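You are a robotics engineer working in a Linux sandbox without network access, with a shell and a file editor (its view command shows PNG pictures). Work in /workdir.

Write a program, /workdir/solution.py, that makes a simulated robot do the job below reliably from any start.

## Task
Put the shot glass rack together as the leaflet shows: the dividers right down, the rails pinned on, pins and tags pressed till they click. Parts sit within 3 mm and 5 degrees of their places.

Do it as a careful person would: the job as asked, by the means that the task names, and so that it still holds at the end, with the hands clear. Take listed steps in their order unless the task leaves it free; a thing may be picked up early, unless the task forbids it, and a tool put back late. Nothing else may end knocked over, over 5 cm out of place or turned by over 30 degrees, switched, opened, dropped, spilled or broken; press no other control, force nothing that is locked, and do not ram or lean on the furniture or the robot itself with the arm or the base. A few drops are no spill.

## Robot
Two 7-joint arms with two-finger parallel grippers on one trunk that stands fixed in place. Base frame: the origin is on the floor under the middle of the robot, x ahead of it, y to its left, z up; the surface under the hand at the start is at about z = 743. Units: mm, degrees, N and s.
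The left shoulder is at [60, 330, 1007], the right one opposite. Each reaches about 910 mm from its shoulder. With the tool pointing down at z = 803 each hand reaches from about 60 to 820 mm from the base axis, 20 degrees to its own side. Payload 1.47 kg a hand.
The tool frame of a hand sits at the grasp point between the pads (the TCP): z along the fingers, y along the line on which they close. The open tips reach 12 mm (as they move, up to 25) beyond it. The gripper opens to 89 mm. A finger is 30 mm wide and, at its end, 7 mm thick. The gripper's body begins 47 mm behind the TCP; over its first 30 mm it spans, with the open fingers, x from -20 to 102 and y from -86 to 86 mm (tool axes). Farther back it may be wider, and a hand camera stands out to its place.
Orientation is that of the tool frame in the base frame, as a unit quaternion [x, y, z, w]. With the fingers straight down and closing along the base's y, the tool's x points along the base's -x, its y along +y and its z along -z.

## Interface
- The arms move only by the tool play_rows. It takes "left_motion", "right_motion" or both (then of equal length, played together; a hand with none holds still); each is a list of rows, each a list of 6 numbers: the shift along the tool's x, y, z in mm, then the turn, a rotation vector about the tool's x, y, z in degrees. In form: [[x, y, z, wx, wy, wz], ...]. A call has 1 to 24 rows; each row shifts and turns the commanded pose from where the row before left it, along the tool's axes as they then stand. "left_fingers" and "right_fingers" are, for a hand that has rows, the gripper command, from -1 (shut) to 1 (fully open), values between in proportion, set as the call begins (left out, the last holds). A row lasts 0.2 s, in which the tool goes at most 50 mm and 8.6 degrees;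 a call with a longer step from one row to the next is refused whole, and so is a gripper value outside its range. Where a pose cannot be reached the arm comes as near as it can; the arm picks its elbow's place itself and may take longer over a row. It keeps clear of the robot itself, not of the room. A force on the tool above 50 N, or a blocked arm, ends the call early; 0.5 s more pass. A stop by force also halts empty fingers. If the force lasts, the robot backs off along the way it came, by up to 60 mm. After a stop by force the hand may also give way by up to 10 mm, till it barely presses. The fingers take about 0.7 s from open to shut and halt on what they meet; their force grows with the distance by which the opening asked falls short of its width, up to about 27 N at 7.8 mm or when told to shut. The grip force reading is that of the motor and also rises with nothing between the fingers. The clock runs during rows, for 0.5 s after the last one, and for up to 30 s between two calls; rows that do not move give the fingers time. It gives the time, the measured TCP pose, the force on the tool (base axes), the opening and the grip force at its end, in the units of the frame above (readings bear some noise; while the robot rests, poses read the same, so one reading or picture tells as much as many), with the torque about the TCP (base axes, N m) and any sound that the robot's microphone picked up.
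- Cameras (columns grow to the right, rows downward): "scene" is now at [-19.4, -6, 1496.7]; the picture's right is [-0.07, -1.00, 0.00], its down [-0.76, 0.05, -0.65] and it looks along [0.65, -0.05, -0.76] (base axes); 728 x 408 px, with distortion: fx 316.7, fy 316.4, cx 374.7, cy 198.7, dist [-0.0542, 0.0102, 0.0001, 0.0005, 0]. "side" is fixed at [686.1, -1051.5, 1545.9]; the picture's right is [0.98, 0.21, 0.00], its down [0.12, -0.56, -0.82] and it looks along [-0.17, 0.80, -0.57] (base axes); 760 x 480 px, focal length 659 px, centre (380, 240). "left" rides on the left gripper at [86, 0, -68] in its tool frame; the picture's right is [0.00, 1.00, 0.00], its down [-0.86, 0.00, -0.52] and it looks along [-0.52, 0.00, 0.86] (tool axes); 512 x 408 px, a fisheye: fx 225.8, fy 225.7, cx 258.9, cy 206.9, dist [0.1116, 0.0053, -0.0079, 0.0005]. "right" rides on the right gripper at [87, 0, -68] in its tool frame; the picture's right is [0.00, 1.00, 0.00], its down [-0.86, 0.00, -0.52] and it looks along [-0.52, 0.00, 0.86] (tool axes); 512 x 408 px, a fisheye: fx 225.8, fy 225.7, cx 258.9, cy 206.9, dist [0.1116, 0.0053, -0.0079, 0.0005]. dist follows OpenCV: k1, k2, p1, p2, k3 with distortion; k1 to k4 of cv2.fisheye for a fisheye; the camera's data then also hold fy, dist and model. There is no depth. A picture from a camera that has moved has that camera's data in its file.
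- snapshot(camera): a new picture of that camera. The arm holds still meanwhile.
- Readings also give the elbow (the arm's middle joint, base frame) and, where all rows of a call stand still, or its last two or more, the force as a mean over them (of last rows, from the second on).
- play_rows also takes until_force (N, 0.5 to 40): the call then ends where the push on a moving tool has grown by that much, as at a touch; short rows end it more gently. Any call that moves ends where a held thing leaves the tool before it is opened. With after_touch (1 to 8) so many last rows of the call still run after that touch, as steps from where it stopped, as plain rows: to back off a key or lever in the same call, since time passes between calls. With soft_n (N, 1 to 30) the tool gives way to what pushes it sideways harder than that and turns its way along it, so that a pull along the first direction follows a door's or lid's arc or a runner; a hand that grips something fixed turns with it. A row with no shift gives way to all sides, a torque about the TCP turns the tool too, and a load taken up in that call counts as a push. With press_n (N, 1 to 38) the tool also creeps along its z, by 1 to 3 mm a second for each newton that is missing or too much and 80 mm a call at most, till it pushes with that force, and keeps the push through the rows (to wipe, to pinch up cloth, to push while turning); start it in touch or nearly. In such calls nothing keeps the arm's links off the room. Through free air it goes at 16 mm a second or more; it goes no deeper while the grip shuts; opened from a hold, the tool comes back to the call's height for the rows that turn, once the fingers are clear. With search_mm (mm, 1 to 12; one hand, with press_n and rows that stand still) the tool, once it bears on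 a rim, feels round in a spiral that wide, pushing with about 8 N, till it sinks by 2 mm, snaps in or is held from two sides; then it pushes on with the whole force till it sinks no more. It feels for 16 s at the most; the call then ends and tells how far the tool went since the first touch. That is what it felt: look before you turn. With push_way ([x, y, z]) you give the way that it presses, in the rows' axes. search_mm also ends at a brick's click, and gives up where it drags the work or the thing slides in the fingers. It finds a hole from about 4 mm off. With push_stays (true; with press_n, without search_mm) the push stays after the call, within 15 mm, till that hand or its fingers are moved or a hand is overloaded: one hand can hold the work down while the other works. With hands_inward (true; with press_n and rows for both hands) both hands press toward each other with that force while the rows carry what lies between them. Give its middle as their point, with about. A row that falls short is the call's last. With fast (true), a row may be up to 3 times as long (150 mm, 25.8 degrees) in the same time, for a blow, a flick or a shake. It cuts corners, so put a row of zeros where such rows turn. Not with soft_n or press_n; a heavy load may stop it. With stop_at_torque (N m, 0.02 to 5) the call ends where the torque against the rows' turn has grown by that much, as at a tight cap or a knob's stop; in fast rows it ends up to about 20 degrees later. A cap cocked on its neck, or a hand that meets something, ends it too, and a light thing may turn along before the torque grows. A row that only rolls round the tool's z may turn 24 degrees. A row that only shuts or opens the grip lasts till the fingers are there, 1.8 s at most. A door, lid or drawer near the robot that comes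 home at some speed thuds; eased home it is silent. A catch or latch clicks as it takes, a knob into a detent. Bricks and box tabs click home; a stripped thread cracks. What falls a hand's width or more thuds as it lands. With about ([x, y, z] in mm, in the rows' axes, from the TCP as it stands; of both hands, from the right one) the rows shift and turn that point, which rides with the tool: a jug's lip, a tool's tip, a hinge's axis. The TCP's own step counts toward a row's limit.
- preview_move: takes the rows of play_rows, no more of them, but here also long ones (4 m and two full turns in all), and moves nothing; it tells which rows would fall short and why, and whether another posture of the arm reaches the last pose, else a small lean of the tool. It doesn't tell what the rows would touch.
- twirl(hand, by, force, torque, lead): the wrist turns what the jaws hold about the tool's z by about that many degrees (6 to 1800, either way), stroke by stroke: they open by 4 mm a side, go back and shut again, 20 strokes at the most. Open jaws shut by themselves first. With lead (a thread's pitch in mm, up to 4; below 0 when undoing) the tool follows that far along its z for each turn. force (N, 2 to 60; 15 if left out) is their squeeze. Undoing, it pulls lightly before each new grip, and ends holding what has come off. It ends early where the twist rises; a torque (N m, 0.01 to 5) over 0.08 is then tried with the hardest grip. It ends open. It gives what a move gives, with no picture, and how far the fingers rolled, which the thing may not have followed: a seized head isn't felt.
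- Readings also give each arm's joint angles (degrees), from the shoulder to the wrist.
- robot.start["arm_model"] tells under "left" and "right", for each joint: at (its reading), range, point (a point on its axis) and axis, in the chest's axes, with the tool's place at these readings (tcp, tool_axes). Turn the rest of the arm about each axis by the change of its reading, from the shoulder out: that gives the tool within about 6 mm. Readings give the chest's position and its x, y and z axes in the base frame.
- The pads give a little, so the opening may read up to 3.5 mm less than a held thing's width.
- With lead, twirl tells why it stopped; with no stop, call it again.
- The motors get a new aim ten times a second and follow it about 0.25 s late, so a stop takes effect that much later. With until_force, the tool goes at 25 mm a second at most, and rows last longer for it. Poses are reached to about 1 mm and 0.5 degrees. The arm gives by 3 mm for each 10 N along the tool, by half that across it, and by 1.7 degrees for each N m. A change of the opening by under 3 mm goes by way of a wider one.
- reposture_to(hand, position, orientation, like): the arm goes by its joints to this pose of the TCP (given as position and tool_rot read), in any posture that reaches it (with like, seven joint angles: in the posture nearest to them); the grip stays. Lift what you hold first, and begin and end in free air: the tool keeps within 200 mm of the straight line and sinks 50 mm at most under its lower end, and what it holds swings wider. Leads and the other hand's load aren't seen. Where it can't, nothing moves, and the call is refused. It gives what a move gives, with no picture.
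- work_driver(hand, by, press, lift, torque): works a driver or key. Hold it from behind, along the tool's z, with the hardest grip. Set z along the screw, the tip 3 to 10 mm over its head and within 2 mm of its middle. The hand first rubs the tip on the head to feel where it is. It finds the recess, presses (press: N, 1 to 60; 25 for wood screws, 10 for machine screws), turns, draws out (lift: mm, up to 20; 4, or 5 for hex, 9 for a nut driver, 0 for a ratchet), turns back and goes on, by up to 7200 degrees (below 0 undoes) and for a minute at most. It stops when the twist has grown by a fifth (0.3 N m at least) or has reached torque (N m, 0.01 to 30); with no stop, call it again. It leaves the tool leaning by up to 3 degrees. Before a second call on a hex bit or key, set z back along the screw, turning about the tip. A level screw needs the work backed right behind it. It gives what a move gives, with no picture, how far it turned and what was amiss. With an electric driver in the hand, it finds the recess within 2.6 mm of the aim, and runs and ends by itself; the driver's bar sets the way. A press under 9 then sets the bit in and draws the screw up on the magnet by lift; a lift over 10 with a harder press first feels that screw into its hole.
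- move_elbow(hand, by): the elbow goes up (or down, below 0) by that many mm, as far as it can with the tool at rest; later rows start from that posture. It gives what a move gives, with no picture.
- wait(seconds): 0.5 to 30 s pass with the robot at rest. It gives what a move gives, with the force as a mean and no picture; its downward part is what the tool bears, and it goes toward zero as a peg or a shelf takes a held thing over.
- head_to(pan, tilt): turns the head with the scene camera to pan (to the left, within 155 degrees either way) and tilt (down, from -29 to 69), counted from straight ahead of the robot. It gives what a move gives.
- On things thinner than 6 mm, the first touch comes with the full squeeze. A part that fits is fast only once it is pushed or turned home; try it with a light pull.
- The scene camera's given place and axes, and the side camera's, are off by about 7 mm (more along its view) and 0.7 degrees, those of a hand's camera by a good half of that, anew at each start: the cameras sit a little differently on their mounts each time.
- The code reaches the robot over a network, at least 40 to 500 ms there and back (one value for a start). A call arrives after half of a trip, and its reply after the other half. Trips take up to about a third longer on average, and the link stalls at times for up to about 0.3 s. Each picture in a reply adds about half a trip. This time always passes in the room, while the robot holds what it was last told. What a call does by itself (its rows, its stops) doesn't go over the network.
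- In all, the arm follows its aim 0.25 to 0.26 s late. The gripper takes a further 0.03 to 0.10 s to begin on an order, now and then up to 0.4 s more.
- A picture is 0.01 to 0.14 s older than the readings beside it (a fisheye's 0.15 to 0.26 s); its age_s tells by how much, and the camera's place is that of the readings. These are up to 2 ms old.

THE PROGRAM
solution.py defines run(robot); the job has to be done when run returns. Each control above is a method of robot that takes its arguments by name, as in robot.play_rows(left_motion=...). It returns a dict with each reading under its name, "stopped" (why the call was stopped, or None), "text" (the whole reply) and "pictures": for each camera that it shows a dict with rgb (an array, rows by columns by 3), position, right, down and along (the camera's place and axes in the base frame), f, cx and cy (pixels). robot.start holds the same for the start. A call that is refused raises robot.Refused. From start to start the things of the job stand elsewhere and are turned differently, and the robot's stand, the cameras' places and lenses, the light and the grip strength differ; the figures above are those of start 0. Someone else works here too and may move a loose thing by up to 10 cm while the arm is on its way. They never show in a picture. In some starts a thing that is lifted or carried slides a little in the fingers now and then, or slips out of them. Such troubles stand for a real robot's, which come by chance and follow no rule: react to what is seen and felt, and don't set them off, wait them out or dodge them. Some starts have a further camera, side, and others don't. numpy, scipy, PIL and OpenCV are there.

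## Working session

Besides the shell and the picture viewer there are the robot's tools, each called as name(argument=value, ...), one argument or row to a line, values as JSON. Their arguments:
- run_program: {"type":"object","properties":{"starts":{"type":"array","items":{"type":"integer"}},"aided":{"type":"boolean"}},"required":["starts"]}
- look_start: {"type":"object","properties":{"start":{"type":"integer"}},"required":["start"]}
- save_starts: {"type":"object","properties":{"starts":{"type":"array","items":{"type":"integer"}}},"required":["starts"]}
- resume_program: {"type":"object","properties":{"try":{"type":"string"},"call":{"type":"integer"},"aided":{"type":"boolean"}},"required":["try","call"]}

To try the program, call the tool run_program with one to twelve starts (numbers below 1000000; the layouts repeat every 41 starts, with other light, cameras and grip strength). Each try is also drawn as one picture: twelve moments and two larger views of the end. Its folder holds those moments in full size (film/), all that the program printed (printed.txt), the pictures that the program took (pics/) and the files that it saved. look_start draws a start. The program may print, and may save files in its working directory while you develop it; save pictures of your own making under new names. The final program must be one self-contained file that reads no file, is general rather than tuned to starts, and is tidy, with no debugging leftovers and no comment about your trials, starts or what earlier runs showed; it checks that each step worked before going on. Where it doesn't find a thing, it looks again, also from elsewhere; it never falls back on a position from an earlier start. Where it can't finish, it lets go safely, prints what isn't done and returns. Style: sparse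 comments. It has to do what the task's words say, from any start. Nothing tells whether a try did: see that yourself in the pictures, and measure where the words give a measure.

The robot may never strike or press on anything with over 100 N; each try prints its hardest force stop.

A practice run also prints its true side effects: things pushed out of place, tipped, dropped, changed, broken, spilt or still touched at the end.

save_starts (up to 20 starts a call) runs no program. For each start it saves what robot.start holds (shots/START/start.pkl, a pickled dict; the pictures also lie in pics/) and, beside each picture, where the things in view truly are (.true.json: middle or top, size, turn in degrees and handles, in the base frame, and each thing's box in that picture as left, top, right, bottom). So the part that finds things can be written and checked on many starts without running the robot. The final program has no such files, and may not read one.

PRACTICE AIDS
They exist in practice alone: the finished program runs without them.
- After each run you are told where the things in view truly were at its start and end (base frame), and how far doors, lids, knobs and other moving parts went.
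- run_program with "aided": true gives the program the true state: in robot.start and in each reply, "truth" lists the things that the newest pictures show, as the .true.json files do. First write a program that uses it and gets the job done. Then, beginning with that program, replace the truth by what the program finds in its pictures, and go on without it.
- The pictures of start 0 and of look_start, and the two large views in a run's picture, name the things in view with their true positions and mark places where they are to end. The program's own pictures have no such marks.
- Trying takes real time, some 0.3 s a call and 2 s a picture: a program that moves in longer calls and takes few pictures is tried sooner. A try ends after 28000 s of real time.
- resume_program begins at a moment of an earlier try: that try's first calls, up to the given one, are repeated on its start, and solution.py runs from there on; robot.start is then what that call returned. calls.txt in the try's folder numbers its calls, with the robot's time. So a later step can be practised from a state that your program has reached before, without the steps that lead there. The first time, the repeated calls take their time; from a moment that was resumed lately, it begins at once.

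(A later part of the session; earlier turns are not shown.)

run_program(
  starts=[3,11,7,12,22,37],
  aided=true,
)

```text
start 3: the program ran to its end; ended at 68 s after 55 calls; force stops 0; side effects: none; picture: runs/008_start3/film.png
truly, at the start (base frame, mm): shot glass rack middle [583.0, -3.0, 773.0], turned 165.0 degrees; long divider middle [611.0, 141.0, 744.0], turned -9.0 degrees; long divider middle [619.0, 231.0, 770.0], turned 0.0 degrees; short divider middle [619.0, 267.0, 770.0], turned 0.0 degrees; short divider middle [619.0, 303.0, 770.0], turned 0.0 degrees; short divider middle [619.0, 339.0, 770.0], turned 0.0 degrees; top rail middle [617.0, -162.0, 749.0], turned -3.0 degrees; top rail middle [627.0, -221.0, 749.0], turned 4.0 degrees; push pin middle [482.0, -294.0, 752.0], turned -4.0 degrees; push pin middle [559.0, -265.0, 763.0], turned -90.0 degrees; push pin middle [568.0, -372.0, 752.0], turned -57.0 degrees; push pin middle [687.0, -368.0, 749.0], turned 164.0 degrees; rack tag middle [693.0, -275.0, 755.0], turned -26.0 degrees; rack tag middle [801.0, -313.0, 752.0], turned -99.0 degrees; wash jet middle [574.0, -450.0, 750.0], turned -90.0 degrees; wash jet middle [626.0, -450.0, 750.0], turned -90.0 degrees
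truly, at the end (base frame, mm): shot glass rack middle [583.0, -3.0, 773.0], turned 165.0 degrees; long divider middle [611.0, 141.0, 744.0], turned -9.0 degrees; long divider middle [619.0, 231.0, 770.0], turned 0.0 degrees; short divider middle [619.0, 267.0, 770.0], turned 0.0 degrees; short divider middle [619.0, 303.0, 770.0], turned 0.0 degrees; short divider middle [619.0, 339.0, 770.0], turned 0.0 degrees; top rail middle [617.0, -162.0, 749.0], turned -3.0 degrees; top rail middle [627.0, -221.0, 749.0], turned 4.0 degrees; push pin middle [482.0, -294.0, 752.0], turned -4.0 degrees; push pin middle [559.0, -265.0, 763.0], turned -90.0 degrees; push pin middle [568.0, -372.0, 752.0], turned -57.0 degrees; push pin middle [687.0, -368.0, 749.0], turned 164.0 degrees; rack tag middle [693.0, -275.0, 755.0], turned -26.0 degrees; rack tag middle [801.0, -313.0, 752.0], turned -99.0 degrees; drip dish middle [419.0, 615.0, 751.0], turned -90.0 degrees; wooden handle middle [529.0, 665.0, 753.0], turned -90.0 degrees
[#5 p1 6s] left [561.7  -8.1 892.5] yaw 180.0 tilt 180.0 roll est 161 [42.3, 30.2, -10.5, 88.8, 6.0, 61.6, -149.6]
[#8 p2 10s] left [579.4  -9.5 867.4] yaw -89.9 tilt 179.8 roll est 72 [53.3, 37.1, -26.7, 85.5, 18.1, 61.4, -67.3]
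[#11 p3 14s] left [608.7  -3.7 889.6] yaw -0.2 tilt 179.7 roll est -16 [57.7, 45.2, -40.7, 74.4, 29.4, 71.1, 15.8]
[#14 p4 18s] left [595.5  33.6 872.6] yaw 69.9 tilt 168.1 roll est -81 [61.2, 42.6, -49.7, 87.5, 46.7, 69.6, 70.0]
[#17 p5 21s] left [619.9 328.7 932.4] yaw 20.0 tilt 179.8 roll est -5 [45.4, 29.0, -55.1, 97.6, 25.5, 66.9, 3.4]
[#20 p6 26s] left [619.1 259.8 928.3] yaw -89.8 tilt 179.7 roll est 98 [36.2, 23.2, -34.4, 97.5, 14.6, 63.8, -92.4]
[#23 p7 29s] left [520.6 301.8 931.3] yaw -165.1 tilt 179.6 roll est 177 [31.4, 0.6, -27.8, 122.4, -0.1, 56.9, -161.4]
[#26 p8 32s] left [517.2 179.7 930. ] yaw -175.0 tilt 179.8 roll est 172 [37.3, 4.7, -19.6, 117.9, 1.9, 57.8, -158.2]
[#31 p9 39s] right [554.3  -1.6 890.4] yaw -179.7 tilt 179.7 roll est 162 [66.8, 34.7, -42.5, 91.6, 25.6, 63.8, -162.4]
[#34 p10 42s] right [581.8   8.4 868.9] yaw 89.9 tilt 179.7 roll est 72 [70.3, 48.3, -54.4, 82.6, 40.0, 69.8, -78.8]
[#37 p11 46s] right [607.7  -2.2 892. ] yaw -0.1 tilt 179.7 roll est -16 [69.6, 56.4, -66.0, 74.5, 50.4, 79.5, 6.4]
[#40 p12 50s] right [596.3 -39.4 871.1] yaw -69.9 tilt 167.9 roll est -81 [70.6, 55.7, -70.6, 86.7, 64.5, 81.3, 62.5]
[#43 p13 53s] right [ 619.3 -301.5  930. ] yaw -20.1 tilt 179.7 roll est -8 [59.2, 46.6, -77.7, 95.4, 46.8, 77.7, -6.2]
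[#46 p14 58s] right [ 722.2 -297.6  929.5] yaw 90.1 tilt 179.7 roll est 102 [28.2, 50.9, -48.0, 61.1, 35.5, 81.3, -103.0]
[#49 p15 62s] right [ 700.  -330.7  930.3] yaw 165.1 tilt 179.7 roll est -180 [19.7, 39.1, -30.1, 72.5, 19.6, 73.1, -175.4]
[#52 p16 64s] right [ 468.7 -338.2  932. ] yaw 164.9 tilt 179.7 roll est -179 [31.7, -11.0, -31.7, 133.1, -6.7, 56.4, -160.8]
[#55 p17 67s] right [ 468.4 -116.4  927.4] yaw 175.3 tilt 179.9 roll est 163 [43.6, 1.0, -16.1, 122.7, 0.3, 56.5, -147.9]
END calls 55 pics 17 clock 67 real 89 cpu 3

start 11: the program ran to its end; ended at 62 s after 55 calls; force stops 0; side effects: none; picture: runs/008_start11/film.png
truly, at the start (base frame, mm): shot glass rack middle [601.0, -63.0, 773.0], turned 6.0 degrees; long divider middle [608.0, 62.0, 767.0], turned -3.0 degrees; long divider middle [619.0, 131.0, 770.0], turned 0.0 degrees; short divider middle [619.0, 167.0, 770.0], turned 0.0 degrees; short divider middle [619.0, 203.0, 770.0], turned 0.0 degrees; short divider middle [630.0, 239.0, 770.0], turned 0.0 degrees; top rail middle [615.0, -256.0, 749.0], turned -5.0 degrees; top rail middle [609.0, -304.0, 749.0], turned 0.0 degrees; push pin middle [507.0, -453.0, 747.0], turned 111.0 degrees; push pin middle [550.0, -393.0, 750.0], turned -86.0 degrees; push pin middle [656.0, -410.0, 752.0], turned 75.0 degrees; push pin middle [655.0, -345.0, 763.0], turned 37.0 degrees; rack tag middle [831.0, -422.0, 752.0], turned 31.0 degrees; rack tag middle [707.0, -452.0, 752.0], turned 96.0 degrees; wash jet middle [574.0, -550.0, 750.0], turned -90.0 degrees; wash jet middle [626.0, -550.0, 750.0], turned -90.0 degrees
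truly, at the end (base frame, mm): shot glass rack middle [601.0, -63.0, 773.0], turned 6.0 degrees; long divider middle [608.0, 62.0, 767.0], turned -3.0 degrees; long divider middle [619.0, 131.0, 770.0], turned 0.0 degrees; short divider middle [619.0, 167.0, 770.0], turned 0.0 degrees; short divider middle [619.0, 203.0, 770.0], turned 0.0 degrees; short divider middle [630.0, 239.0, 770.0], turned 0.0 degrees; top rail middle [615.0, -256.0, 749.0], turned -5.0 degrees; top rail middle [609.0, -304.0, 749.0], turned 0.0 degrees; push pin middle [507.0, -453.0, 747.0], turned 111.0 degrees; push pin middle [550.0, -393.0, 750.0], turned -86.0 degrees; push pin middle [656.0, -410.0, 752.0], turned 75.0 degrees; push pin middle [655.0, -345.0, 763.0], turned 37.0 degrees; rack tag middle [831.0, -422.0, 752.0], turned 31.0 degrees; rack tag middle [707.0, -452.0, 752.0], turned 96.0 degrees; drip dish middle [419.0, 515.0, 751.0], turned -90.0 degrees; barrel seal middle [429.0, 600.0, 753.0], turned -90.0 degrees
[#5 p1 6s] left [575.5 -63.8 891.2] yaw 180.0 tilt 180.0 roll est 158 [32.9, 39.7, 6.6, 73.3, -4.6, 67.3, -140.2]
[#8 p2 10s] left [601.  -73.8 868.6] yaw -90.2 tilt 179.8 roll est 68 [42.4, 47.8, -9.7, 63.5, 7.7, 69.1, -56.9]
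[#11 p3 13s] left [626.2 -63.9 890.9] yaw 0.2 tilt 179.8 roll est -20 [45.6, 53.6, -22.5, 52.0, 18.3, 77.2, 27.9]
[#14 p4 16s] left [613.2 -26.  872.5] yaw 70.0 tilt 167.9 roll est -85 [49.2, 45.2, -31.1, 73.5, 36.3, 68.9, 81.8]
[#17 p5 20s] left [620.8 327.  930.8] yaw 20.0 tilt 179.9 roll est -5 [34.0, 23.5, -39.7, 98.2, 16.4, 64.1, 9.6]
[#20 p6 24s] left [620.3 263.7 928. ] yaw -90.0 tilt 179.7 roll est 98 [24.9, 20.9, -21.1, 97.9, 8.2, 62.6, -88.6]
[#23 p7 27s] left [518.8 298.5 929.2] yaw -164.9 tilt 179.5 roll est 176 [18.9, 0.9, -15.0, 122.4, 0.2, 57.3, -161.1]
[#26 p8 29s] left [520.1 180.6 927.9] yaw -175.1 tilt 179.8 roll est 172 [25.3, 4.9, -7.4, 117.9, 0.6, 57.1, -157.6]
[#31 p9 36s] right [576.3 -63.5 888.3] yaw 180.0 tilt 179.8 roll est 168 [65.9, 34.8, -48.4, 94.9, 28.4, 63.5, -170.5]
[#34 p10 39s] right [601.6 -48.9 871.3] yaw 90.0 tilt 179.7 roll est 78 [69.4, 48.9, -60.0, 86.4, 43.7, 70.2, -87.1]
[#37 p11 43s] right [625.2 -62.9 890.6] yaw 0.0 tilt 179.9 roll est -10 [67.8, 56.9, -70.0, 78.9, 53.3, 79.9, -1.8]
[#40 p12 46s] right [614.5 -98.9 872.4] yaw -70.1 tilt 168.2 roll est -75 [66.5, 58.2, -74.6, 87.2, 66.7, 85.0, 55.8]
[#43 p13 49s] right [ 620.9 -300.4  928.7] yaw -20.1 tilt 179.7 roll est -8 [59.6, 49.9, -80.3, 94.7, 50.2, 79.9, -7.6]
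[#46 p14 54s] right [ 719.2 -300.8  930.7] yaw 90.2 tilt 179.7 roll est 103 [30.8, 52.2, -53.5, 62.1, 39.7, 82.5, -105.1]
[#49 p15 57s] right [ 699.9 -328.7  928.8] yaw 165.1 tilt 179.8 roll est 180 [19.8, 39.5, -30.1, 72.2, 19.5, 73.4, -175.3]
[#52 p16 60s] right [ 471.2 -339.1  932.7] yaw 164.9 tilt 179.9 roll est -179 [31.9, -10.4, -32.0, 132.3, -6.4, 56.7, -161.1]
[#55 p17 62s] right [ 467.3 -121.1  928.7] yaw 175.0 tilt 179.7 roll est 163 [43.6, 0.2, -16.6, 123.3, 0.3, 56.6, -148.1]
END calls 55 pics 17 clock 62 real 85 cpu 3

start 7: the program ran to its end; ended at 61 s after 55 calls; force stops 0; side effects: none; picture: runs/008_start7/film.png
truly, at the start (base frame, mm): shot glass rack middle [619.0, 117.0, 773.0], turned -73.0 degrees; long divider middle [619.0, 295.0, 770.0], turned 0.0 degrees; long divider middle [619.0, 331.0, 770.0], turned 0.0 degrees; short divider middle [619.0, 367.0, 770.0], turned 0.0 degrees; short divider middle [662.0, 402.0, 771.0], turned 8.0 degrees; short divider middle [619.0, 439.0, 770.0], turned 0.0 degrees; top rail middle [619.0, -55.0, 749.0], turned 0.0 degrees; top rail middle [621.0, -125.0, 749.0], turned -1.0 degrees; push pin middle [498.0, -240.0, 749.0], turned 134.0 degrees; push pin middle [534.0, -241.0, 749.0], turned -4.0 degrees; push pin middle [577.0, -190.0, 752.0], turned -78.0 degrees; push pin middle [658.0, -251.0, 749.0], turned 179.0 degrees; rack tag middle [753.0, -190.0, 755.0], turned -98.0 degrees; rack tag middle [768.0, -250.0, 745.0], turned 85.0 degrees
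truly, at the end (base frame, mm): shot glass rack middle [619.0, 117.0, 773.0], turned -73.0 degrees; long divider middle [619.0, 295.0, 770.0], turned 0.0 degrees; long divider middle [619.0, 331.0, 770.0], turned 0.0 degrees; short divider middle [619.0, 367.0, 770.0], turned 0.0 degrees; short divider middle [662.0, 402.0, 771.0], turned 8.0 degrees; short divider middle [619.0, 439.0, 770.0], turned 0.0 degrees; top rail middle [619.0, -55.0, 749.0], turned 0.0 degrees; top rail middle [621.0, -125.0, 749.0], turned -1.0 degrees; push pin middle [498.0, -240.0, 749.0], turned 134.0 degrees; push pin middle [534.0, -241.0, 749.0], turned -4.0 degrees; push pin middle [577.0, -190.0, 752.0], turned -78.0 degrees; push pin middle [658.0, -251.0, 749.0], turned 179.0 degrees; rack tag middle [753.0, -190.0, 755.0], turned -98.0 degrees; rack tag middle [768.0, -250.0, 745.0], turned 85.0 degrees; wash jet middle [574.0, -350.0, 750.0], turned -90.0 degrees; wash jet middle [626.0, -350.0, 750.0], turned -90.0 degrees
[#5 p1 6s] left [595.4 117.2 890.1] yaw -179.9 tilt 180.0 roll est 173 [155.3, -39.5, -120.4, 95.7, -36.7, 66.6, -135.4]
[#8 p2 9s] left [618.1 104.1 869.8] yaw -90.3 tilt 179.9 roll est 83 [164.4, -42.0, -129.7, 89.4, -34.5, 65.4, -47.9]
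[#11 p3 13s] left [644.2 117.9 890.7] yaw 0.2 tilt 179.9 roll est -5 [166.0, -43.5, -131.2, 82.0, -33.5, 69.6, 38.7]
[#14 p4 16s] left [631.  153.7 872.5] yaw 69.7 tilt 168.0 roll est -69 [158.4, -39.1, -134.9, 91.2, -16.8, 60.6, 94.7]
[#17 p5 19s] left [621.8 330.1 930.3] yaw 20.0 tilt 179.8 roll est -5 [134.7, -30.2, -124.3, 96.9, -26.7, 67.5, 37.5]
[#20 p6 23s] left [618.4 258.4 929.6] yaw -89.8 tilt 179.9 roll est 98 [132.4, -43.2, -106.3, 95.5, -42.9, 74.8, -55.6]
[#23 p7 26s] left [520.7 301.6 930.6] yaw -165.2 tilt 179.6 roll est 177 [104.1, -50.4, -81.7, 118.1, -51.3, 78.7, -124.1]
[#26 p8 28s] left [520.2 179.2 929.6] yaw -175.0 tilt 179.7 roll est 172 [123.0, -49.0, -85.9, 113.9, -50.7, 77.3, -120.9]
[#31 p9 35s] right [588.8 113.9 893. ] yaw 179.8 tilt 179.9 roll est 155 [47.5, 52.9, -15.7, 51.6, 12.9, 76.9, -144.9]
[#34 p10 38s] right [598.  107.4 867.9] yaw 90.2 tilt 179.9 roll est 66 [52.6, 56.7, -28.8, 52.1, 24.7, 76.0, -60.8]
[#37 p11 42s] right [607.9  89.8 891.8] yaw -0.1 tilt 179.9 roll est -23 [55.7, 58.2, -41.5, 50.2, 34.6, 81.3, 24.8]
[#40 p12 46s] right [632.7  80.9 871.9] yaw -70.2 tilt 168.2 roll est -88 [51.7, 60.7, -44.6, 51.7, 50.4, 79.8, 85.6]
[#43 p13 49s] right [ 621.8 -299.9  929.3] yaw -19.7 tilt 179.9 roll est -8 [50.0, 31.9, -58.4, 96.6, 29.0, 68.2, 4.0]
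[#46 p14 53s] right [ 719.5 -300.3  930.6] yaw 89.9 tilt 180.0 roll est 102 [20.7, 45.2, -31.7, 62.9, 22.5, 77.5, -97.8]
[#49 p15 56s] right [ 700.4 -329.5  929.3] yaw 165.1 tilt 179.8 roll est -180 [13.3, 37.7, -20.0, 72.1, 12.8, 72.4, -171.9]
[#52 p16 59s] right [ 471.5 -340.3  928.7] yaw 165.1 tilt 179.7 roll est -178 [19.7, -9.2, -20.6, 132.9, -3.6, 55.6, -163.6]
[#55 p17 61s] right [ 468.7 -119.6  928.1] yaw 175.0 tilt 179.8 roll est 163 [32.3, 0.6, -5.0, 122.9, -0.1, 56.6, -147.6]
END calls 55 pics 17 clock 61 real 84 cpu 3

start 12: the program ran to its end; ended at 82 s after 61 calls; force stops 0; side effects: none; picture: runs/008_start12/film.png
truly, at the start (base frame, mm): shot glass rack middle [599.0, 155.0, 773.0], turned 177.0 degrees; long divider middle [619.0, 295.0, 770.0], turned 0.0 degrees; long divider middle [619.0, 331.0, 770.0], turned 0.0 degrees; short divider middle [619.0, 367.0, 770.0], turned 0.0 degrees; short divider middle [603.0, 403.0, 770.0], turned 0.0 degrees; short divider middle [619.0, 439.0, 770.0], turned 0.0 degrees; top rail middle [606.0, -66.0, 749.0], turned 0.0 degrees; top rail middle [630.0, -5.0, 749.0], turned 4.0 degrees; push pin middle [589.0, -244.0, 749.0], turned 102.0 degrees; push pin middle [535.0, -184.0, 763.0], turned 49.0 degrees; push pin middle [627.0, -185.0, 763.0], turned 165.0 degrees; push pin middle [680.0, -224.0, 752.0], turned -144.0 degrees; rack tag middle [724.0, -155.0, 759.0], turned -90.0 degrees; rack tag middle [908.0, -169.0, 752.0], turned 156.0 degrees; drip dish middle [419.0, 715.0, 751.0], turned -90.0 degrees; barrel seal middle [429.0, 800.0, 753.0], turned -90.0 degrees
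truly, at the end (base frame, mm): shot glass rack middle [599.0, 155.0, 773.0], turned 177.0 degrees; long divider middle [619.0, 295.0, 770.0], turned 0.0 degrees; long divider middle [619.0, 331.0, 770.0], turned 0.0 degrees; short divider middle [619.0, 367.0, 770.0], turned 0.0 degrees; short divider middle [603.0, 403.0, 770.0], turned 0.0 degrees; short divider middle [619.0, 439.0, 770.0], turned 0.0 degrees; top rail middle [606.0, -66.0, 749.0], turned 0.0 degrees; top rail middle [630.0, -5.0, 749.0], turned 4.0 degrees; push pin middle [589.0, -244.0, 749.0], turned 102.0 degrees; push pin middle [535.0, -184.0, 763.0], turned 49.0 degrees; push pin middle [627.0, -185.0, 763.0], turned 165.0 degrees; push pin middle [680.0, -224.0, 752.0], turned -144.0 degrees; rack tag middle [724.0, -155.0, 759.0], turned -90.0 degrees; rack tag middle [908.0, -169.0, 752.0], turned 156.0 degrees; wash jet middle [574.0, -350.0, 750.0], turned -90.0 degrees; wash jet middle [626.0, -350.0, 750.0], turned -90.0 degrees
.7 roll est -5 [-133.4, -30.8, 122.6, 97.2, 27.8, 67.8, 2.2]
[#21 p6 34s] left [619.6 260.9 929.7] yaw -90.1 tilt 179.7 roll est 98 [-142.5, -23.4, 144.1, 97.4, 14.8, 63.9, -92.8]
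[#24 p7 38s] left [520.  299.1 930.5] yaw -165.2 tilt 179.5 roll est 176 [-137.6, -0.5, 141.2, 122.8, 0.9, 56.5, -162.1]
[#27 p8 40s] left [520.3 181.6 928.1] yaw -175.2 tilt 179.7 roll est 172 [-133.7, -5.6, 150.9, 117.7, 3.0, 57.4, -159.5]
   . preview right hand would fall short: row 18 (row 18: joint 7 at its end (1 is at the shoulder); short by 37.0 mm and 18.0 degrees; another posture of the arm reaches the last pose)
   . preview right hand would fall short: row 18, 19 (row 18: joint 7 at its end (1 is at the shoulder); short by 20.0 mm and 10.0 degrees; another posture of the arm reaches the last pose)
   . preview right hand would fall short: row 18, 19, 20 (row 18: joint 7 at its end (1 is at the shoulder); short by 19.0 mm and 9.0 degrees; another posture of the arm reaches the last pose)
   . preview right hand would fall short: row 18, 19, 20, 21 (row 18: joint 7 at its end (1 is at the shoulder); short by 17.0 mm and 9.0 degrees; another posture of the arm reaches the last pose)
   . preview right hand would fall short: row 17, 18, 19 (row 17: joint 7 at its end (1 is at the shoulder); short by 82.0 mm and 0.0 degrees; another posture of the arm reaches the last pose)
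[#37 p9 50s] right [563.1 141.2 892.7] yaw 179.8 tilt 179.8 roll est 152 [43.0, 51.3, 0.3, 53.1, -0.4, 75.4, -136.5]
[#40 p10 54s] right [571.3 143.1 869. ] yaw 90.2 tilt 179.9 roll est 62 [49.6, 55.6, -14.7, 50.4, 12.7, 75.2, -52.3]
[#43 p11 59s] right [583.8 119.6 891. ] yaw -0.2 tilt 179.9 roll est -26 [53.0, 54.7, -26.6, 51.1, 22.1, 78.2, 32.3]
[#46 p12 63s] right [611.  119.8 872.4] yaw -69.9 tilt 167.7 roll est -92 [49.5, 58.4, -31.2, 50.2, 39.5, 76.2, 92.4]
[#49 p13 67s] right [ 619.  -300.3  931.7] yaw -20.1 tilt 179.9 roll est -8 [40.0, 24.6, -43.8, 98.1, 18.5, 64.8, 10.9]
[#52 p14 72s] right [ 720.5 -299.2  929.4] yaw 90.2 tilt 179.7 roll est 102 [14.0, 43.3, -19.3, 62.8, 13.3, 76.0, -93.7]
[#55 p15 76s] right [ 700.4 -330.8  931.4] yaw 165.1 tilt 179.9 roll est -180 [5.2, 36.4, -8.0, 72.2, 5.1, 71.7, -167.8]
[#58 p16 79s] right [ 469.  -339.7  929.7] yaw 164.9 tilt 179.9 roll est -179 [6.6, -9.1, -7.8, 133.1, -1.4, 55.9, -165.3]
[#61 p17 82s] right [ 469.8 -123.   931.9] yaw 175.1 tilt 179.8 roll est 163 [19.8, 0.1, 7.1, 122.9, -0.1, 56.8, -148.2]
END calls 61 pics 17 clock 82 real 97 cpu 3

start 22: the program ran to its end; ended at 70 s after 55 calls; force stops 0; side effects: none; picture: runs/008_start22/film.png
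truly, at the start (base frame, mm): shot glass rack middle [617.0, 65.0, 773.0], turned -7.0 degrees; long divider middle [619.0, 195.0, 770.0], turned 0.0 degrees; long divider middle [619.0, 231.0, 770.0], turned 0.0 degrees; short divider middle [619.0, 267.0, 770.0], turned 0.0 degrees; short divider middle [619.0, 303.0, 770.0], turned 0.0 degrees; short divider middle [619.0, 339.0, 770.0], turned 0.0 degrees; top rail middle [611.0, -119.0, 749.0], turned 164.0 degrees; top rail middle [617.0, -214.0, 749.0], turned -1.0 degrees; push pin middle [530.0, -346.0, 747.0], turned 118.0 degrees; push pin middle [559.0, -265.0, 763.0], turned -90.0 degrees; push pin middle [604.0, -300.0, 752.0], turned 14.0 degrees; push pin middle [685.0, -289.0, 752.0], turned -90.0 degrees; rack tag middle [792.0, -207.0, 745.0], turned 29.0 degrees; rack tag middle [797.0, -329.0, 752.0], turned -32.0 degrees; wash jet middle [574.0, -450.0, 750.0], turned -90.0 degrees; wash jet middle [626.0, -450.0, 750.0], turned -90.0 degrees
truly, at the end (base frame, mm): shot glass rack middle [617.0, 65.0, 773.0], turned -7.0 degrees; long divider middle [619.0, 195.0, 770.0], turned 0.0 degrees; long divider middle [619.0, 231.0, 770.0], turned 0.0 degrees; short divider middle [619.0, 267.0, 770.0], turned 0.0 degrees; short divider middle [619.0, 303.0, 770.0], turned 0.0 degrees; short divider middle [619.0, 339.0, 770.0], turned 0.0 degrees; top rail middle [611.0, -119.0, 749.0], turned 164.0 degrees; top rail middle [617.0, -214.0, 749.0], turned -1.0 degrees; push pin middle [530.0, -346.0, 747.0], turned 118.0 degrees; push pin middle [559.0, -265.0, 763.0], turned -90.0 degrees; push pin middle [604.0, -300.0, 752.0], turned 14.0 degrees; push pin middle [685.0, -289.0, 752.0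], turned -90.0 degrees; rack tag middle [792.0, -207.0, 745.0], turned 29.0 degrees; rack tag middle [797.0, -329.0, 752.0], turned -32.0 degrees; drip dish middle [419.0, 615.0, 751.0], turned -90.0 degrees; wooden handle middle [529.0, 665.0, 753.0], turned -90.0 degrees
[#5 p1 6s] left [593.3  64.7 890.4] yaw 180.0 tilt 180.0 roll est 169 [62.0, 36.7, -46.2, 90.6, 28.4, 65.0, -170.7]
[#8 p2 10s] left [615.1  52.1 870.1] yaw -90.1 tilt 179.8 roll est 79 [65.8, 50.2, -58.2, 82.7, 43.6, 71.4, -87.1]
[#11 p3 14s] left [642.1  65.4 890.7] yaw -0.0 tilt 179.8 roll est -9 [64.0, 59.2, -69.7, 73.7, 54.4, 81.7, -1.5]
[#14 p4 18s] left [629.6 101.4 871.8] yaw 70.1 tilt 168.1 roll est -74 [62.9, 58.9, -72.9, 83.3, 66.7, 85.4, 56.5]
[#17 p5 21s] left [622.7 329.8 931.2] yaw 19.7 tilt 179.7 roll est -5 [56.5, 49.6, -80.3, 94.5, 50.0, 79.9, -10.9]
[#20 p6 26s] left [619.3 259.8 928.8] yaw -89.8 tilt 179.6 roll est 98 [56.5, 35.1, -62.7, 95.8, 32.7, 70.1, -103.7]
[#23 p7 30s] left [518.6 300.3 930.1] yaw -165.2 tilt 179.7 roll est 177 [69.3, 0.6, -65.9, 123.0, 0.9, 56.5, -162.2]
[#26 p8 32s] left [520.8 178.1 931.1] yaw -175.1 tilt 179.8 roll est 172 [75.8, 9.8, -60.1, 116.8, 9.8, 58.7, -164.1]
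[#31 p9 40s] right [594.1  63.1 891.8] yaw 179.9 tilt 179.7 roll est 159 [56.4, 47.9, -34.2, 66.1, 26.1, 73.2, -156.0]
[#34 p10 44s] right [616.1  77.3 869.7] yaw 90.0 tilt 179.8 roll est 69 [57.0, 59.6, -45.1, 53.8, 38.6, 78.8, -68.7]
[#37 p11 48s] right [631.6  57.9 891. ] yaw -0.1 tilt 179.7 roll est -19 [57.0, 63.4, -57.0, 49.1, 48.6, 85.6, 17.6]
[#40 p12 52s] right [630.2  28.2 872.5] yaw -69.9 tilt 167.9 roll est -84 [59.4, 59.5, -59.5, 65.5, 61.0, 82.0, 74.4]
[#43 p13 55s] right [ 620.3 -299.6  930.2] yaw -19.9 tilt 179.7 roll est -8 [57.6, 42.0, -72.6, 95.6, 41.4, 74.5, -3.1]
[#46 p14 60s] right [ 720.2 -299.9  930.6] yaw 89.8 tilt 180.0 roll est 102 [26.0, 48.6, -42.8, 61.9, 31.2, 80.0, -101.3]
[#49 p15 64s] right [ 699.8 -330.6  929.3] yaw 165.1 tilt 179.9 roll est -180 [19.8, 39.4, -30.3, 72.3, 19.6, 73.3, -175.4]
[#52 p16 67s] right [ 470.8 -339.3  930.8] yaw 164.9 tilt 179.9 roll est -179 [32.3, -10.4, -32.4, 132.6, -6.6, 56.3, -161.1]
[#55 p17 70s] right [ 469.5 -117.4  929.7] yaw 175.0 tilt 179.9 roll est 163 [44.1, 0.9, -16.7, 122.4, 0.3, 56.9, -147.8]
END calls 55 pics 17 clock 70 real 84 cpu 3

start 37: the program ran to its end; ended at 58 s after 55 calls; force stops 0; side effects: none; picture: runs/008_start37/film.png
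truly, at the start (base frame, mm): shot glass rack middle [578.0, 53.0, 773.0], turned -10.0 degrees; long divider middle [635.0, 220.0, 770.0], turned 0.0 degrees; long divider middle [619.0, 281.0, 770.0], turned 0.0 degrees; short divider middle [619.0, 317.0, 770.0], turned 0.0 degrees; short divider middle [619.0, 353.0, 770.0], turned 0.0 degrees; short divider middle [619.0, 389.0, 770.0], turned 0.0 degrees; top rail middle [605.0, -108.0, 749.0], turned 0.0 degrees; top rail middle [626.0, -179.0, 749.0], turned 1.0 degrees; push pin middle [428.0, -269.0, 749.0], turned 58.0 degrees; push pin middle [522.0, -297.0, 748.0], turned 171.0 degrees; push pin middle [543.0, -313.0, 749.0], turned 174.0 degrees; push pin middle [639.0, -297.0, 747.0], turned -93.0 degrees; rack tag middle [731.0, -294.0, 752.0], turned -3.0 degrees; rack tag middle [693.0, -338.0, 755.0], turned -137.0 degrees; wash jet middle [574.0, -400.0, 750.0], turned -90.0 degrees; wash jet middle [626.0, -400.0, 750.0], turned -90.0 degrees
truly, at the end (base frame, mm): shot glass rack middle [625.0, 34.0, 773.0], turned -10.0 degrees; long divider middle [635.0, 220.0, 770.0], turned 0.0 degrees; long divider middle [619.0, 281.0, 770.0], turned 0.0 degrees; short divider middle [619.0, 317.0, 770.0], turned 0.0 degrees; short divider middle [619.0, 353.0, 770.0], turned 0.0 degrees; short divider middle [619.0, 389.0, 770.0], turned 0.0 degrees; top rail middle [605.0, -108.0, 749.0], turned 0.0 degrees; top rail middle [626.0, -179.0, 749.0], turned 1.0 degrees; push pin middle [428.0, -269.0, 749.0], turned 58.0 degrees; push pin middle [522.0, -297.0, 748.0], turned 171.0 degrees; push pin middle [543.0, -313.0, 749.0], turned 174.0 degrees; push pin middle [639.0, -297.0, 747.0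], turned -93.0 degrees; rack tag middle [731.0, -294.0, 752.0], turned -3.0 degrees; rack tag middle [693.0, -338.0, 755.0], turned -137.0 degrees; drip dish middle [419.0, 665.0, 751.0], turned -90.0 degrees; wash jet middle [574.0, -400.0, 750.0], turned -90.0 degrees
[#5 p1 5s] left [552.4  53.5 891.3] yaw -179.9 tilt 180.0 roll est 166 [24.8, 22.2, 5.2, 100.6, -2.4, 57.3, -149.0]
[#8 p2 8s] left [578.5  39.9 869.1] yaw -90.0 tilt 179.9 roll est 76 [36.7, 29.5, -9.1, 93.7, 5.4, 57.2, -64.2]
[#11 p3 12s] left [602.8  52.8 890.9] yaw -0.2 tilt 180.0 roll est -12 [46.2, 33.1, -24.8, 87.1, 15.0, 63.1, 17.9]
[#14 p4 15s] left [591.3  89.3 872.1] yaw 70.0 tilt 168.3 roll est -77 [48.0, 31.4, -33.8, 96.0, 32.8, 61.8, 71.2]
[#17 p5 18s] left [620.1 331.5 928.7] yaw 19.9 tilt 179.8 roll est -5 [31.7, 23.1, -37.5, 98.5, 15.7, 63.7, 9.3]
[#20 p6 22s] left [619.5 259.1 930.9] yaw -89.8 tilt 179.9 roll est 98 [21.6, 20.5, -16.7, 97.3, 6.3, 63.3, -86.8]
[#23 p7 25s] left [520.9 299.5 929.4] yaw -165.1 tilt 179.8 roll est 176 [14.9, 0.9, -11.1, 122.4, 0.0, 56.8, -161.3]
[#26 p8 27s] left [520.1 180.6 931.1] yaw -175.1 tilt 179.8 roll est 172 [21.4, 4.7, -3.6, 117.6, 0.6, 57.7, -157.5]
[#31 p9 33s] right [552.3  54.3 892.2] yaw -179.9 tilt 179.6 roll est 157 [65.3, 40.2, -38.8, 81.1, 26.2, 67.9, -156.8]
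[#34 p10 36s] right [579.   64.8 868.1] yaw 90.1 tilt 179.7 roll est 68 [67.8, 52.2, -50.0, 72.4, 39.3, 72.3, -72.2]
[#37 p11 40s] right [603.2  52.5 892.2] yaw 0.1 tilt 179.8 roll est -20 [66.3, 58.8, -60.9, 63.4, 48.8, 81.9, 14.1]
[#40 p12 43s] right [591.   17.2 872.2] yaw -70.4 tilt 167.8 roll est -86 [70.2, 56.3, -66.4, 80.0, 63.4, 80.7, 70.2]
[#43 p13 46s] right [ 619.6 -300.3  929.8] yaw -19.8 tilt 179.7 roll est -8 [59.1, 44.2, -75.6, 96.2, 44.3, 75.3, -5.0]
[#46 p14 50s] right [ 720.5 -299.8  929.1] yaw 89.8 tilt 179.6 roll est 102 [26.7, 49.9, -45.2, 61.1, 33.6, 81.1, -102.3]
[#49 p15 53s] right [ 700.5 -330.3  930.7] yaw 164.9 tilt 179.7 roll est 180 [19.9, 39.4, -30.4, 72.2, 19.8, 73.3, -175.3]
[#52 p16 56s] right [ 469.3 -338.5  930.1] yaw 164.9 tilt 179.6 roll est -179 [32.3, -10.5, -32.2, 132.9, -7.1, 56.3, -160.4]
[#55 p17 58s] right [ 470.4 -121.5  929.1] yaw 175.2 tilt 179.5 roll est 163 [44.1, 0.4, -17.1, 123.1, -0.1, 56.2, -148.2]
END calls 55 pics 17 clock 58 real 82 cpu 3
```

```bash
cd /workdir; tail -qn1 runs/0{08,09,1?}_*/printed.txt; cat runs/008*/printed.txt
```

```text
END calls 55 pics 17 clock 62 real 85 cpu 3
END calls 61 pics 17 clock 82 real 97 cpu 3
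END calls 55 pics 17 clock 70 real 84 cpu 3
END calls 55 pics 17 clock 67 real 89 cpu 3
END calls 55 pics 17 clock 58 real 82 cpu 3
END calls 55 pics 17 clock 61 real 84 cpu 3
[#5 p1 6s] left [575.5 -63.8 891.2] yaw 180.0 tilt 180.0 roll est 158 [32.9, 39.7, 6.6, 73.3, -4.6, 67.3, -140.2]
[#8 p2 10s] left [601.  -73.8 868.6] yaw -90.2 tilt 179.8 roll est 68 [42.4, 47.8, -9.7, 63.5, 7.7, 69.1, -56.9]
[#11 p3 13s] left [626.2 -63.9 890.9] yaw 0.2 tilt 179.8 roll est -20 [45.6, 53.6, -22.5, 52.0, 18.3, 77.2, 27.9]
[#14 p4 16s] left [613.2 -26.  872.5] yaw 70.0 tilt 167.9 roll est -85 [49.2, 45.2, -31.1, 73.5, 36.3, 68.9, 81.8]
[#17 p5 20s] left [620.8 327.  930.8] yaw 20.0 tilt 179.9 roll est -5 [34.0, 23.5, -39.7, 98.2, 16.4, 64.1, 9.6]
[#20 p6 24s] left [620.3 263.7 928. ] yaw -90.0 tilt 179.7 roll est 98 [24.9, 20.9, -21.1, 97.9, 8.2, 62.6, -88.6]
[#23 p7 27s] left [518.8 298.5 929.2] yaw -164.9 tilt 179.5 roll est 176 [18.9, 0.9, -15.0, 122.4, 0.2, 57.3, -161.1]
[#26 p8 29s] left [520.1 180.6 927.9] yaw -175.1 tilt 179.8 roll est 172 [25.3, 4.9, -7.4, 117.9, 0.6, 57.1, -157.6]
[#31 p9 36s] right [576.3 -63.5 888.3] yaw 180.0 tilt 179.8 roll est 168 [65.9, 34.8, -48.4, 94.9, 28.4, 63.5, -170.5]
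[#34 p10 39s] right [601.6 -48.9 871.3] yaw 90.0 tilt 179.7 roll est 78 [69.4, 48.9, -60.0, 86.4, 43.7, 70.2, -87.1]
[#37 p11 43s] right [625.2 -62.9 890.6] yaw 0.0 tilt 179.9 roll est -10 [67.8, 56.9, -70.0, 78.9, 53.3, 79.9, -1.8]
[#40 p12 46s] right [614.5 -98.9 872.4] yaw -70.1 tilt 168.2 roll est -75 [66.5, 58.2, -74.6, 87.2, 66.7, 85.0, 55.8]
[#43 p13 49s] right [ 620.9 -300.4  928.7] yaw -20.1 tilt 179.7 roll est -8 [59.6, 49.9, -80.3, 94.7, 50.2, 79.9, -7.6]
[#46 p14 54s] right [ 719.2 -300.8  930.7] yaw 90.2 tilt 179.7 roll est 103 [30.8, 52.2, -53.5, 62.1, 39.7, 82.5, -105.1]
[#49 p15 57s] right [ 699.9 -328.7  928.8] yaw 165.1 tilt 179.8 roll est 180 [19.8, 39.5, -30.1, 72.2, 19.5, 73.4, -175.3]
[#52 p16 60s] right [ 471.2 -339.1  932.7] yaw 164.9 tilt 179.9 roll est -179 [31.9, -10.4, -32.0, 132.3, -6.4, 56.7, -161.1]
[#55 p17 62s] right [ 467.3 -121.1  928.7] yaw 175.0 tilt 179.7 roll est 163 [43.6, 0.2, -16.6, 123.3, 0.3, 56.6, -148.1]
END calls 55 pics 17 clock 62 real 85 cpu 3
[#5 p1 8s] left [573.7 153.3 891.3] yaw 180.0 tilt 180.0 roll est 176 [-104.3, -39.8, 110.1, 103.9, 40.9, 66.6, 172.1]
[#9 p2 17s] left [598.2 143.9 868. ] yaw -89.9 tilt 179.7 roll est 86 [-134.2, -28.1, 148.8, 100.6, 16.9, 56.0, -81.8]
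[#12 p3 21s] left [624.  156.  891.1] yaw -0.1 tilt 179.8 roll est -2 [-126.2, -35.7, 133.0, 92.4, 28.5, 64.4, -0.5]
[#15 p4 25s] left [612.6 190.5 871.8] yaw 69.9 tilt 168.0 roll est -66 [-127.7, -38.8, 125.6, 95.7, 45.4, 70.7, 53.6]
[#18 p5 29s] left [620.1 329.6 929.8] yaw 20.4 tilt 179.7 roll est -5 [-133.4, -30.8, 122.6, 97.2, 27.8, 67.8, 2.2]
[#21 p6 34s] left [619.6 260.9 929.7] yaw -90.1 tilt 179.7 roll est 98 [-142.5, -23.4, 144.1, 97.4, 14.8, 63.9, -92.8]
[#24 p7 38s] left [520.  299.1 930.5] yaw -165.2 tilt 179.5 roll est 176 [-137.6, -0.5, 141.2, 122.8, 0.9, 56.5, -162.1]
[#27 p8 40s] left [520.3 181.6 928.1] yaw -175.2 tilt 179.7 roll est 172 [-133.7, -5.6, 150.9, 117.7, 3.0, 57.4, -159.5]
   . preview right hand would fall short: row 18 (row 18: joint 7 at its end (1 is at the shoulder); short by 37.0 mm and 18.0 degrees; another posture of the arm reaches the last pose)
   . preview right hand would fall short: row 18, 19 (row 18: joint 7 at its end (1 is at the shoulder); short by 20.0 mm and 10.0 degrees; another posture of the arm reaches the last pose)
   . preview right hand would fall short: row 18, 19, 20 (row 18: joint 7 at its end (1 is at the shoulder); short by 19.0 mm and 9.0 degrees; another posture of the arm reaches the last pose)
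   . preview right hand would fall short: row 18, 19, 20, 21 (row 18: joint 7 at its end (1 is at the shoulder); short by 17.0 mm and 9.0 degrees; another posture of the arm reaches the last pose)
   . preview right hand would fall short: row 17, 18, 19 (row 17: joint 7 at its end (1 is at the shoulder); short by 82.0 mm and 0.0 degrees; another posture of the arm reaches the last pose)
[#37 p9 50s] right [563.1 141.2 892.7] yaw 179.8 tilt 179.8 roll est 152 [43.0, 51.3, 0.3, 53.1, -0.4, 75.4, -136.5]
[#40 p10 54s] right [571.3 143.1 869. ] yaw 90.2 tilt 179.9 roll est 62 [49.6, 55.6, -14.7, 50.4, 12.7, 75.2, -52.3]
[#43 p11 59s] right [583.8 119.6 891. ] yaw -0.2 tilt 179.9 roll est -26 [53.0, 54.7, -26.6, 51.1, 22.1, 78.2, 32.3]
[#46 p12 63s] right [611.  119.8 872.4] yaw -69.9 tilt 167.7 roll est -92 [49.5, 58.4, -31.2, 50.2, 39.5, 76.2, 92.4]
[#49 p13 67s] right [ 619.  -300.3  931.7] yaw -20.1 tilt 179.9 roll est -8 [40.0, 24.6, -43.8, 98.1, 18.5, 64.8, 10.9]
[#52 p14 72s] right [ 720.5 -299.2  929.4] yaw 90.2 tilt 179.7 roll est 102 [14.0, 43.3, -19.3, 62.8, 13.3, 76.0, -93.7]
[#55 p15 76s] right [ 700.4 -330.8  931.4] yaw 165.1 tilt 179.9 roll est -180 [5.2, 36.4, -8.0, 72.2, 5.1, 71.7, -167.8]
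[#58 p16 79s] right [ 469.  -339.7  929.7] yaw 164.9 tilt 179.9 roll est -179 [6.6, -9.1, -7.8, 133.1, -1.4, 55.9, -165.3]
[#61 p17 82s] right [ 469.8 -123.   931.9] yaw 175.1 tilt 179.8 roll est 163 [19.8, 0.1, 7.1, 122.9, -0.1, 56.8, -148.2]
END calls 61 pics 17 clock 82 real 97 cpu 3
[#5 p1 6s] left [593.3  64.7 890.4] yaw 180.0 tilt 180.0 roll est 169 [62.0, 36.7, -46.2, 90.6, 28.4, 65.0, -170.7]
[#8 p2 10s] left [615.1  52.1 870.1] yaw -90.1 tilt 179.8 roll est 79 [65.8, 50.2, -58.2, 82.7, 43.6, 71.4, -87.1]
[#11 p3 14s] left [642.1  65.4 890.7] yaw -0.0 tilt 179.8 roll est -9 [64.0, 59.2, -69.7, 73.7, 54.4, 81.7, -1.5]
[#14 p4 18s] left [629.6 101.4 871.8] yaw 70.1 tilt 168.1 roll est -74 [62.9, 58.9, -72.9, 83.3, 66.7, 85.4, 56.5]
[#17 p5 21s] left [622.7 329.8 931.2] yaw 19.7 tilt 179.7 roll est -5 [56.5, 49.6, -80.3, 94.5, 50.0, 79.9, -10.9]
[#20 p6 26s] left [619.3 259.8 928.8] yaw -89.8 tilt 179.6 roll est 98 [56.5, 35.1, -62.7, 95.8, 32.7, 70.1, -103.7]
[#23 p7 30s] left [518.6 300.3 930.1] yaw -165.2 tilt 179.7 roll est 177 [69.3, 0.6, -65.9, 123.0, 0.9, 56.5, -162.2]
[#26 p8 32s] left [520.8 178.1 931.1] yaw -175.1 tilt 179.8 roll est 172 [75.8, 9.8, -60.1, 116.8, 9.8, 58.7, -164.1]
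[#31 p9 40s] right [594.1  63.1 891.8] yaw 179.9 tilt 179.7 roll est 159 [56.4, 47.9, -34.2, 66.1, 26.1, 73.2, -156.0]
[#34 p10 44s] right [616.1  77.3 869.7] yaw 90.0 tilt 179.8 roll est 69 [57.0, 59.6, -45.1, 53.8, 38.6, 78.8, -68.7]
[#37 p11 48s] right [631.6  57.9 891. ] yaw -0.1 tilt 179.7 roll est -19 [57.0, 63.4, -57.0, 49.1, 48.6, 85.6, 17.6]
[#40 p12 52s] right [630.2  28.2 872.5] yaw -69.9 tilt 167.9 roll est -84 [59.4, 59.5, -59.5, 65.5, 61.0, 82.0, 74.4]
[#43 p13 55s] right [ 620.3 -299.6  930.2] yaw -19.9 tilt 179.7 roll est -8 [57.6, 42.0, -72.6, 95.6, 41.4, 74.5, -3.1]
[#46 p14 60s] right [ 720.2 -299.9  930.6] yaw 89.8 tilt 180.0 roll est 102 [26.0, 48.6, -42.8, 61.9, 31.2, 80.0, -101.3]
[#49 p15 64s] right [ 699.8 -330.6  929.3] yaw 165.1 tilt 179.9 roll est -180 [19.8, 39.4, -30.3, 72.3, 19.6, 73.3, -175.4]
[#52 p16 67s] right [ 470.8 -339.3  930.8] yaw 164.9 tilt 179.9 roll est -179 [32.3, -10.4, -32.4, 132.6, -6.6, 56.3, -161.1]
[#55 p17 70s] right [ 469.5 -117.4  929.7] yaw 175.0 tilt 179.9 roll est 163 [44.1, 0.9, -16.7, 122.4, 0.3, 56.9, -147.8]
END calls 55 pics 17 clock 70 real 84 cpu 3
[#5 p1 6s] left [561.7  -8.1 892.5] yaw 180.0 tilt 180.0 roll est 161 [42.3, 30.2, -10.5, 88.8, 6.0, 61.6, -149.6]
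[#8 p2 10s] left [579.4  -9.5 867.4] yaw -89.9 tilt 179.8 roll est 72 [53.3, 37.1, -26.7, 85.5, 18.1, 61.4, -67.3]
[#11 p3 14s] left [608.7  -3.7 889.6] yaw -0.2 tilt 179.7 roll est -16 [57.7, 45.2, -40.7, 74.4, 29.4, 71.1, 15.8]
[#14 p4 18s] left [595.5  33.6 872.6] yaw 69.9 tilt 168.1 roll est -81 [61.2, 42.6, -49.7, 87.5, 46.7, 69.6, 70.0]
[#17 p5 21s] left [619.9 328.7 932.4] yaw 20.0 tilt 179.8 roll est -5 [45.4, 29.0, -55.1, 97.6, 25.5, 66.9, 3.4]
[#20 p6 26s] left [619.1 259.8 928.3] yaw -89.8 tilt 179.7 roll est 98 [36.2, 23.2, -34.4, 97.5, 14.6, 63.8, -92.4]
[#23 p7 29s] left [520.6 301.8 931.3] yaw -165.1 tilt 179.6 roll est 177 [31.4, 0.6, -27.8, 122.4, -0.1, 56.9, -161.4]
[#26 p8 32s] left [517.2 179.7 930. ] yaw -175.0 tilt 179.8 roll est 172 [37.3, 4.7, -19.6, 117.9, 1.9, 57.8, -158.2]
[#31 p9 39s] right [554.3  -1.6 890.4] yaw -179.7 tilt 179.7 roll est 162 [66.8, 34.7, -42.5, 91.6, 25.6, 63.8, -162.4]
[#34 p10 42s] right [581.8   8.4 868.9] yaw 89.9 tilt 179.7 roll est 72 [70.3, 48.3, -54.4, 82.6, 40.0, 69.8, -78.8]
[#37 p11 46s] right [607.7  -2.2 892. ] yaw -0.1 tilt 179.7 roll est -16 [69.6, 56.4, -66.0, 74.5, 50.4, 79.5, 6.4]
[#40 p12 50s] right [596.3 -39.4 871.1] yaw -69.9 tilt 167.9 roll est -81 [70.6, 55.7, -70.6, 86.7, 64.5, 81.3, 62.5]
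[#43 p13 53s] right [ 619.3 -301.5  930. ] yaw -20.1 tilt 179.7 roll est -8 [59.2, 46.6, -77.7, 95.4, 46.8, 77.7, -6.2]
[#46 p14 58s] right [ 722.2 -297.6  929.5] yaw 90.1 tilt 179.7 roll est 102 [28.2, 50.9, -48.0, 61.1, 35.5, 81.3, -103.0]
[#49 p15 62s] right [ 700.  -330.7  930.3] yaw 165.1 tilt 179.7 roll est -180 [19.7, 39.1, -30.1, 72.5, 19.6, 73.1, -175.4]
[#52 p16 64s] right [ 468.7 -338.2  932. ] yaw 164.9 tilt 179.7 roll est -179 [31.7, -11.0, -31.7, 133.1, -6.7, 56.4, -160.8]
[#55 p17 67s] right [ 468.4 -116.4  927.4] yaw 175.3 tilt 179.9 roll est 163 [43.6, 1.0, -16.1, 122.7, 0.3, 56.5, -147.9]
END calls 55 pics 17 clock 67 real 89 cpu 3
[#5 p1 5s] left [552.4  53.5 891.3] yaw -179.9 tilt 180.0 roll est 166 [24.8, 22.2, 5.2, 100.6, -2.4, 57.3, -149.0]
[#8 p2 8s] left [578.5  39.9 869.1] yaw -90.0 tilt 179.9 roll est 76 [36.7, 29.5, -9.1, 93.7, 5.4, 57.2, -64.2]
[#11 p3 12s] left [602.8  52.8 890.9] yaw -0.2 tilt 180.0 roll est -12 [46.2, 33.1, -24.8, 87.1, 15.0, 63.1, 17.9]
[#14 p4 15s] left [591.3  89.3 872.1] yaw 70.0 tilt 168.3 roll est -77 [48.0, 31.4, -33.8, 96.0, 32.8, 61.8, 71.2]
[#17 p5 18s] left [620.1 331.5 928.7] yaw 19.9 tilt 179.8 roll est -5 [31.7, 23.1, -37.5, 98.5, 15.7, 63.7, 9.3]
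[#20 p6 22s] left [619.5 259.1 930.9] yaw -89.8 tilt 179.9 roll est 98 [21.6, 20.5, -16.7, 97.3, 6.3, 63.3, -86.8]
[#23 p7 25s] left [520.9 299.5 929.4] yaw -165.1 tilt 179.8 roll est 176 [14.9, 0.9, -11.1, 122.4, 0.0, 56.8, -161.3]
[#26 p8 27s] left [520.1 180.6 931.1] yaw -175.1 tilt 179.8 roll est 172 [21.4, 4.7, -3.6, 117.6, 0.6, 57.7, -157.5]
[#31 p9 33s] right [552.3  54.3 892.2] yaw -179.9 tilt 179.6 roll est 157 [65.3, 40.2, -38.8, 81.1, 26.2, 67.9, -156.8]
[#34 p10 36s] right [579.   64.8 868.1] yaw 90.1 tilt 179.7 roll est 68 [67.8, 52.2, -50.0, 72.4, 39.3, 72.3, -72.2]
[#37 p11 40s] right [603.2  52.5 892.2] yaw 0.1 tilt 179.8 roll est -20 [66.3, 58.8, -60.9, 63.4, 48.8, 81.9, 14.1]
[#40 p12 43s] right [591.   17.2 872.2] yaw -70.4 tilt 167.8 roll est -86 [70.2, 56.3, -66.4, 80.0, 63.4, 80.7, 70.2]
[#43 p13 46s] right [ 619.6 -300.3  929.8] yaw -19.8 tilt 179.7 roll est -8 [59.1, 44.2, -75.6, 96.2, 44.3, 75.3, -5.0]
[#46 p14 50s] right [ 720.5 -299.8  929.1] yaw 89.8 tilt 179.6 roll est 102 [26.7, 49.9, -45.2, 61.1, 33.6, 81.1, -102.3]
[#49 p15 53s] right [ 700.5 -330.3  930.7] yaw 164.9 tilt 179.7 roll est 180 [19.9, 39.4, -30.4, 72.2, 19.8, 73.3, -175.3]
[#52 p16 56s] right [ 469.3 -338.5  930.1] yaw 164.9 tilt 179.6 roll est -179 [32.3, -10.5, -32.2, 132.9, -7.1, 56.3, -160.4]
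[#55 p17 58s] right [ 470.4 -121.5  929.1] yaw 175.2 tilt 179.5 roll est 163 [44.1, 0.4, -17.1, 123.1, -0.1, 56.2, -148.2]
END calls 55 pics 17 clock 58 real 82 cpu 3
[#5 p1 6s] left [595.4 117.2 890.1] yaw -179.9 tilt 180.0 roll est 173 [155.3, -39.5, -120.4, 95.7, -36.7, 66.6, -135.4]
[#8 p2 9s] left [618.1 104.1 869.8] yaw -90.3 tilt 179.9 roll est 83 [164.4, -42.0, -129.7, 89.4, -34.5, 65.4, -47.9]
[#11 p3 13s] left [644.2 117.9 890.7] yaw 0.2 tilt 179.9 roll est -5 [166.0, -43.5, -131.2, 82.0, -33.5, 69.6, 38.7]
[#14 p4 16s] left [631.  153.7 872.5] yaw 69.7 tilt 168.0 roll est -69 [158.4, -39.1, -134.9, 91.2, -16.8, 60.6, 94.7]
[#17 p5 19s] left [621.8 330.1 930.3] yaw 20.0 tilt 179.8 roll est -5 [134.7, -30.2, -124.3, 96.9, -26.7, 67.5, 37.5]
[#20 p6 23s] left [618.4 258.4 929.6] yaw -89.8 tilt 179.9 roll est 98 [132.4, -43.2, -106.3, 95.5, -42.9, 74.8, -55.6]
[#23 p7 26s] left [520.7 301.6 930.6] yaw -165.2 tilt 179.6 roll est 177 [104.1, -50.4, -81.7, 118.1, -51.3, 78.7, -124.1]
[#26 p8 28s] left [520.2 179.2 929.6] yaw -175.0 tilt 179.7 roll est 172 [123.0, -49.0, -85.9, 113.9, -50.7, 77.3, -120.9]
[#31 p9 35s] right [588.8 113.9 893. ] yaw 179.8 tilt 179.9 roll est 155 [47.5, 52.9, -15.7, 51.6, 12.9, 76.9, -144.9]
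[#34 p10 38s] right [598.  107.4 867.9] yaw 90.2 tilt 179.9 roll est 66 [52.6, 56.7, -28.8, 52.1, 24.7, 76.0, -60.8]
[#37 p11 42s] right [607.9  89.8 891.8] yaw -0.1 tilt 179.9 roll est -23 [55.7, 58.2, -41.5, 50.2, 34.6, 81.3, 24.8]
[#40 p12 46s] right [632.7  80.9 871.9] yaw -70.2 tilt 168.2 roll est -88 [51.7, 60.7, -44.6, 51.7, 50.4, 79.8, 85.6]
[#43 p13 49s] right [ 621.8 -299.9  929.3] yaw -19.7 tilt 179.9 roll est -8 [50.0, 31.9, -58.4, 96.6, 29.0, 68.2, 4.0]
[#46 p14 53s] right [ 719.5 -300.3  930.6] yaw 89.9 tilt 180.0 roll est 102 [20.7, 45.2, -31.7, 62.9, 22.5, 77.5, -97.8]
[#49 p15 56s] right [ 700.4 -329.5  929.3] yaw 165.1 tilt 179.8 roll est -180 [13.3, 37.7, -20.0, 72.1, 12.8, 72.4, -171.9]
[#52 p16 59s] right [ 471.5 -340.3  928.7] yaw 165.1 tilt 179.7 roll est -178 [19.7, -9.2, -20.6, 132.9, -3.6, 55.6, -163.6]
[#55 p17 61s] right [ 468.7 -119.6  928.1] yaw 175.0 tilt 179.8 roll est 163 [32.3, 0.6, -5.0, 122.9, -0.1, 56.6, -147.6]
END calls 55 pics 17 clock 61 real 84 cpu 3tail: cannot open 'runs/009_*/printed.txt' for reading: No such file or directory
tail: cannot open 'runs/01?_*/printed.txt' for reading: No such file or directory
```

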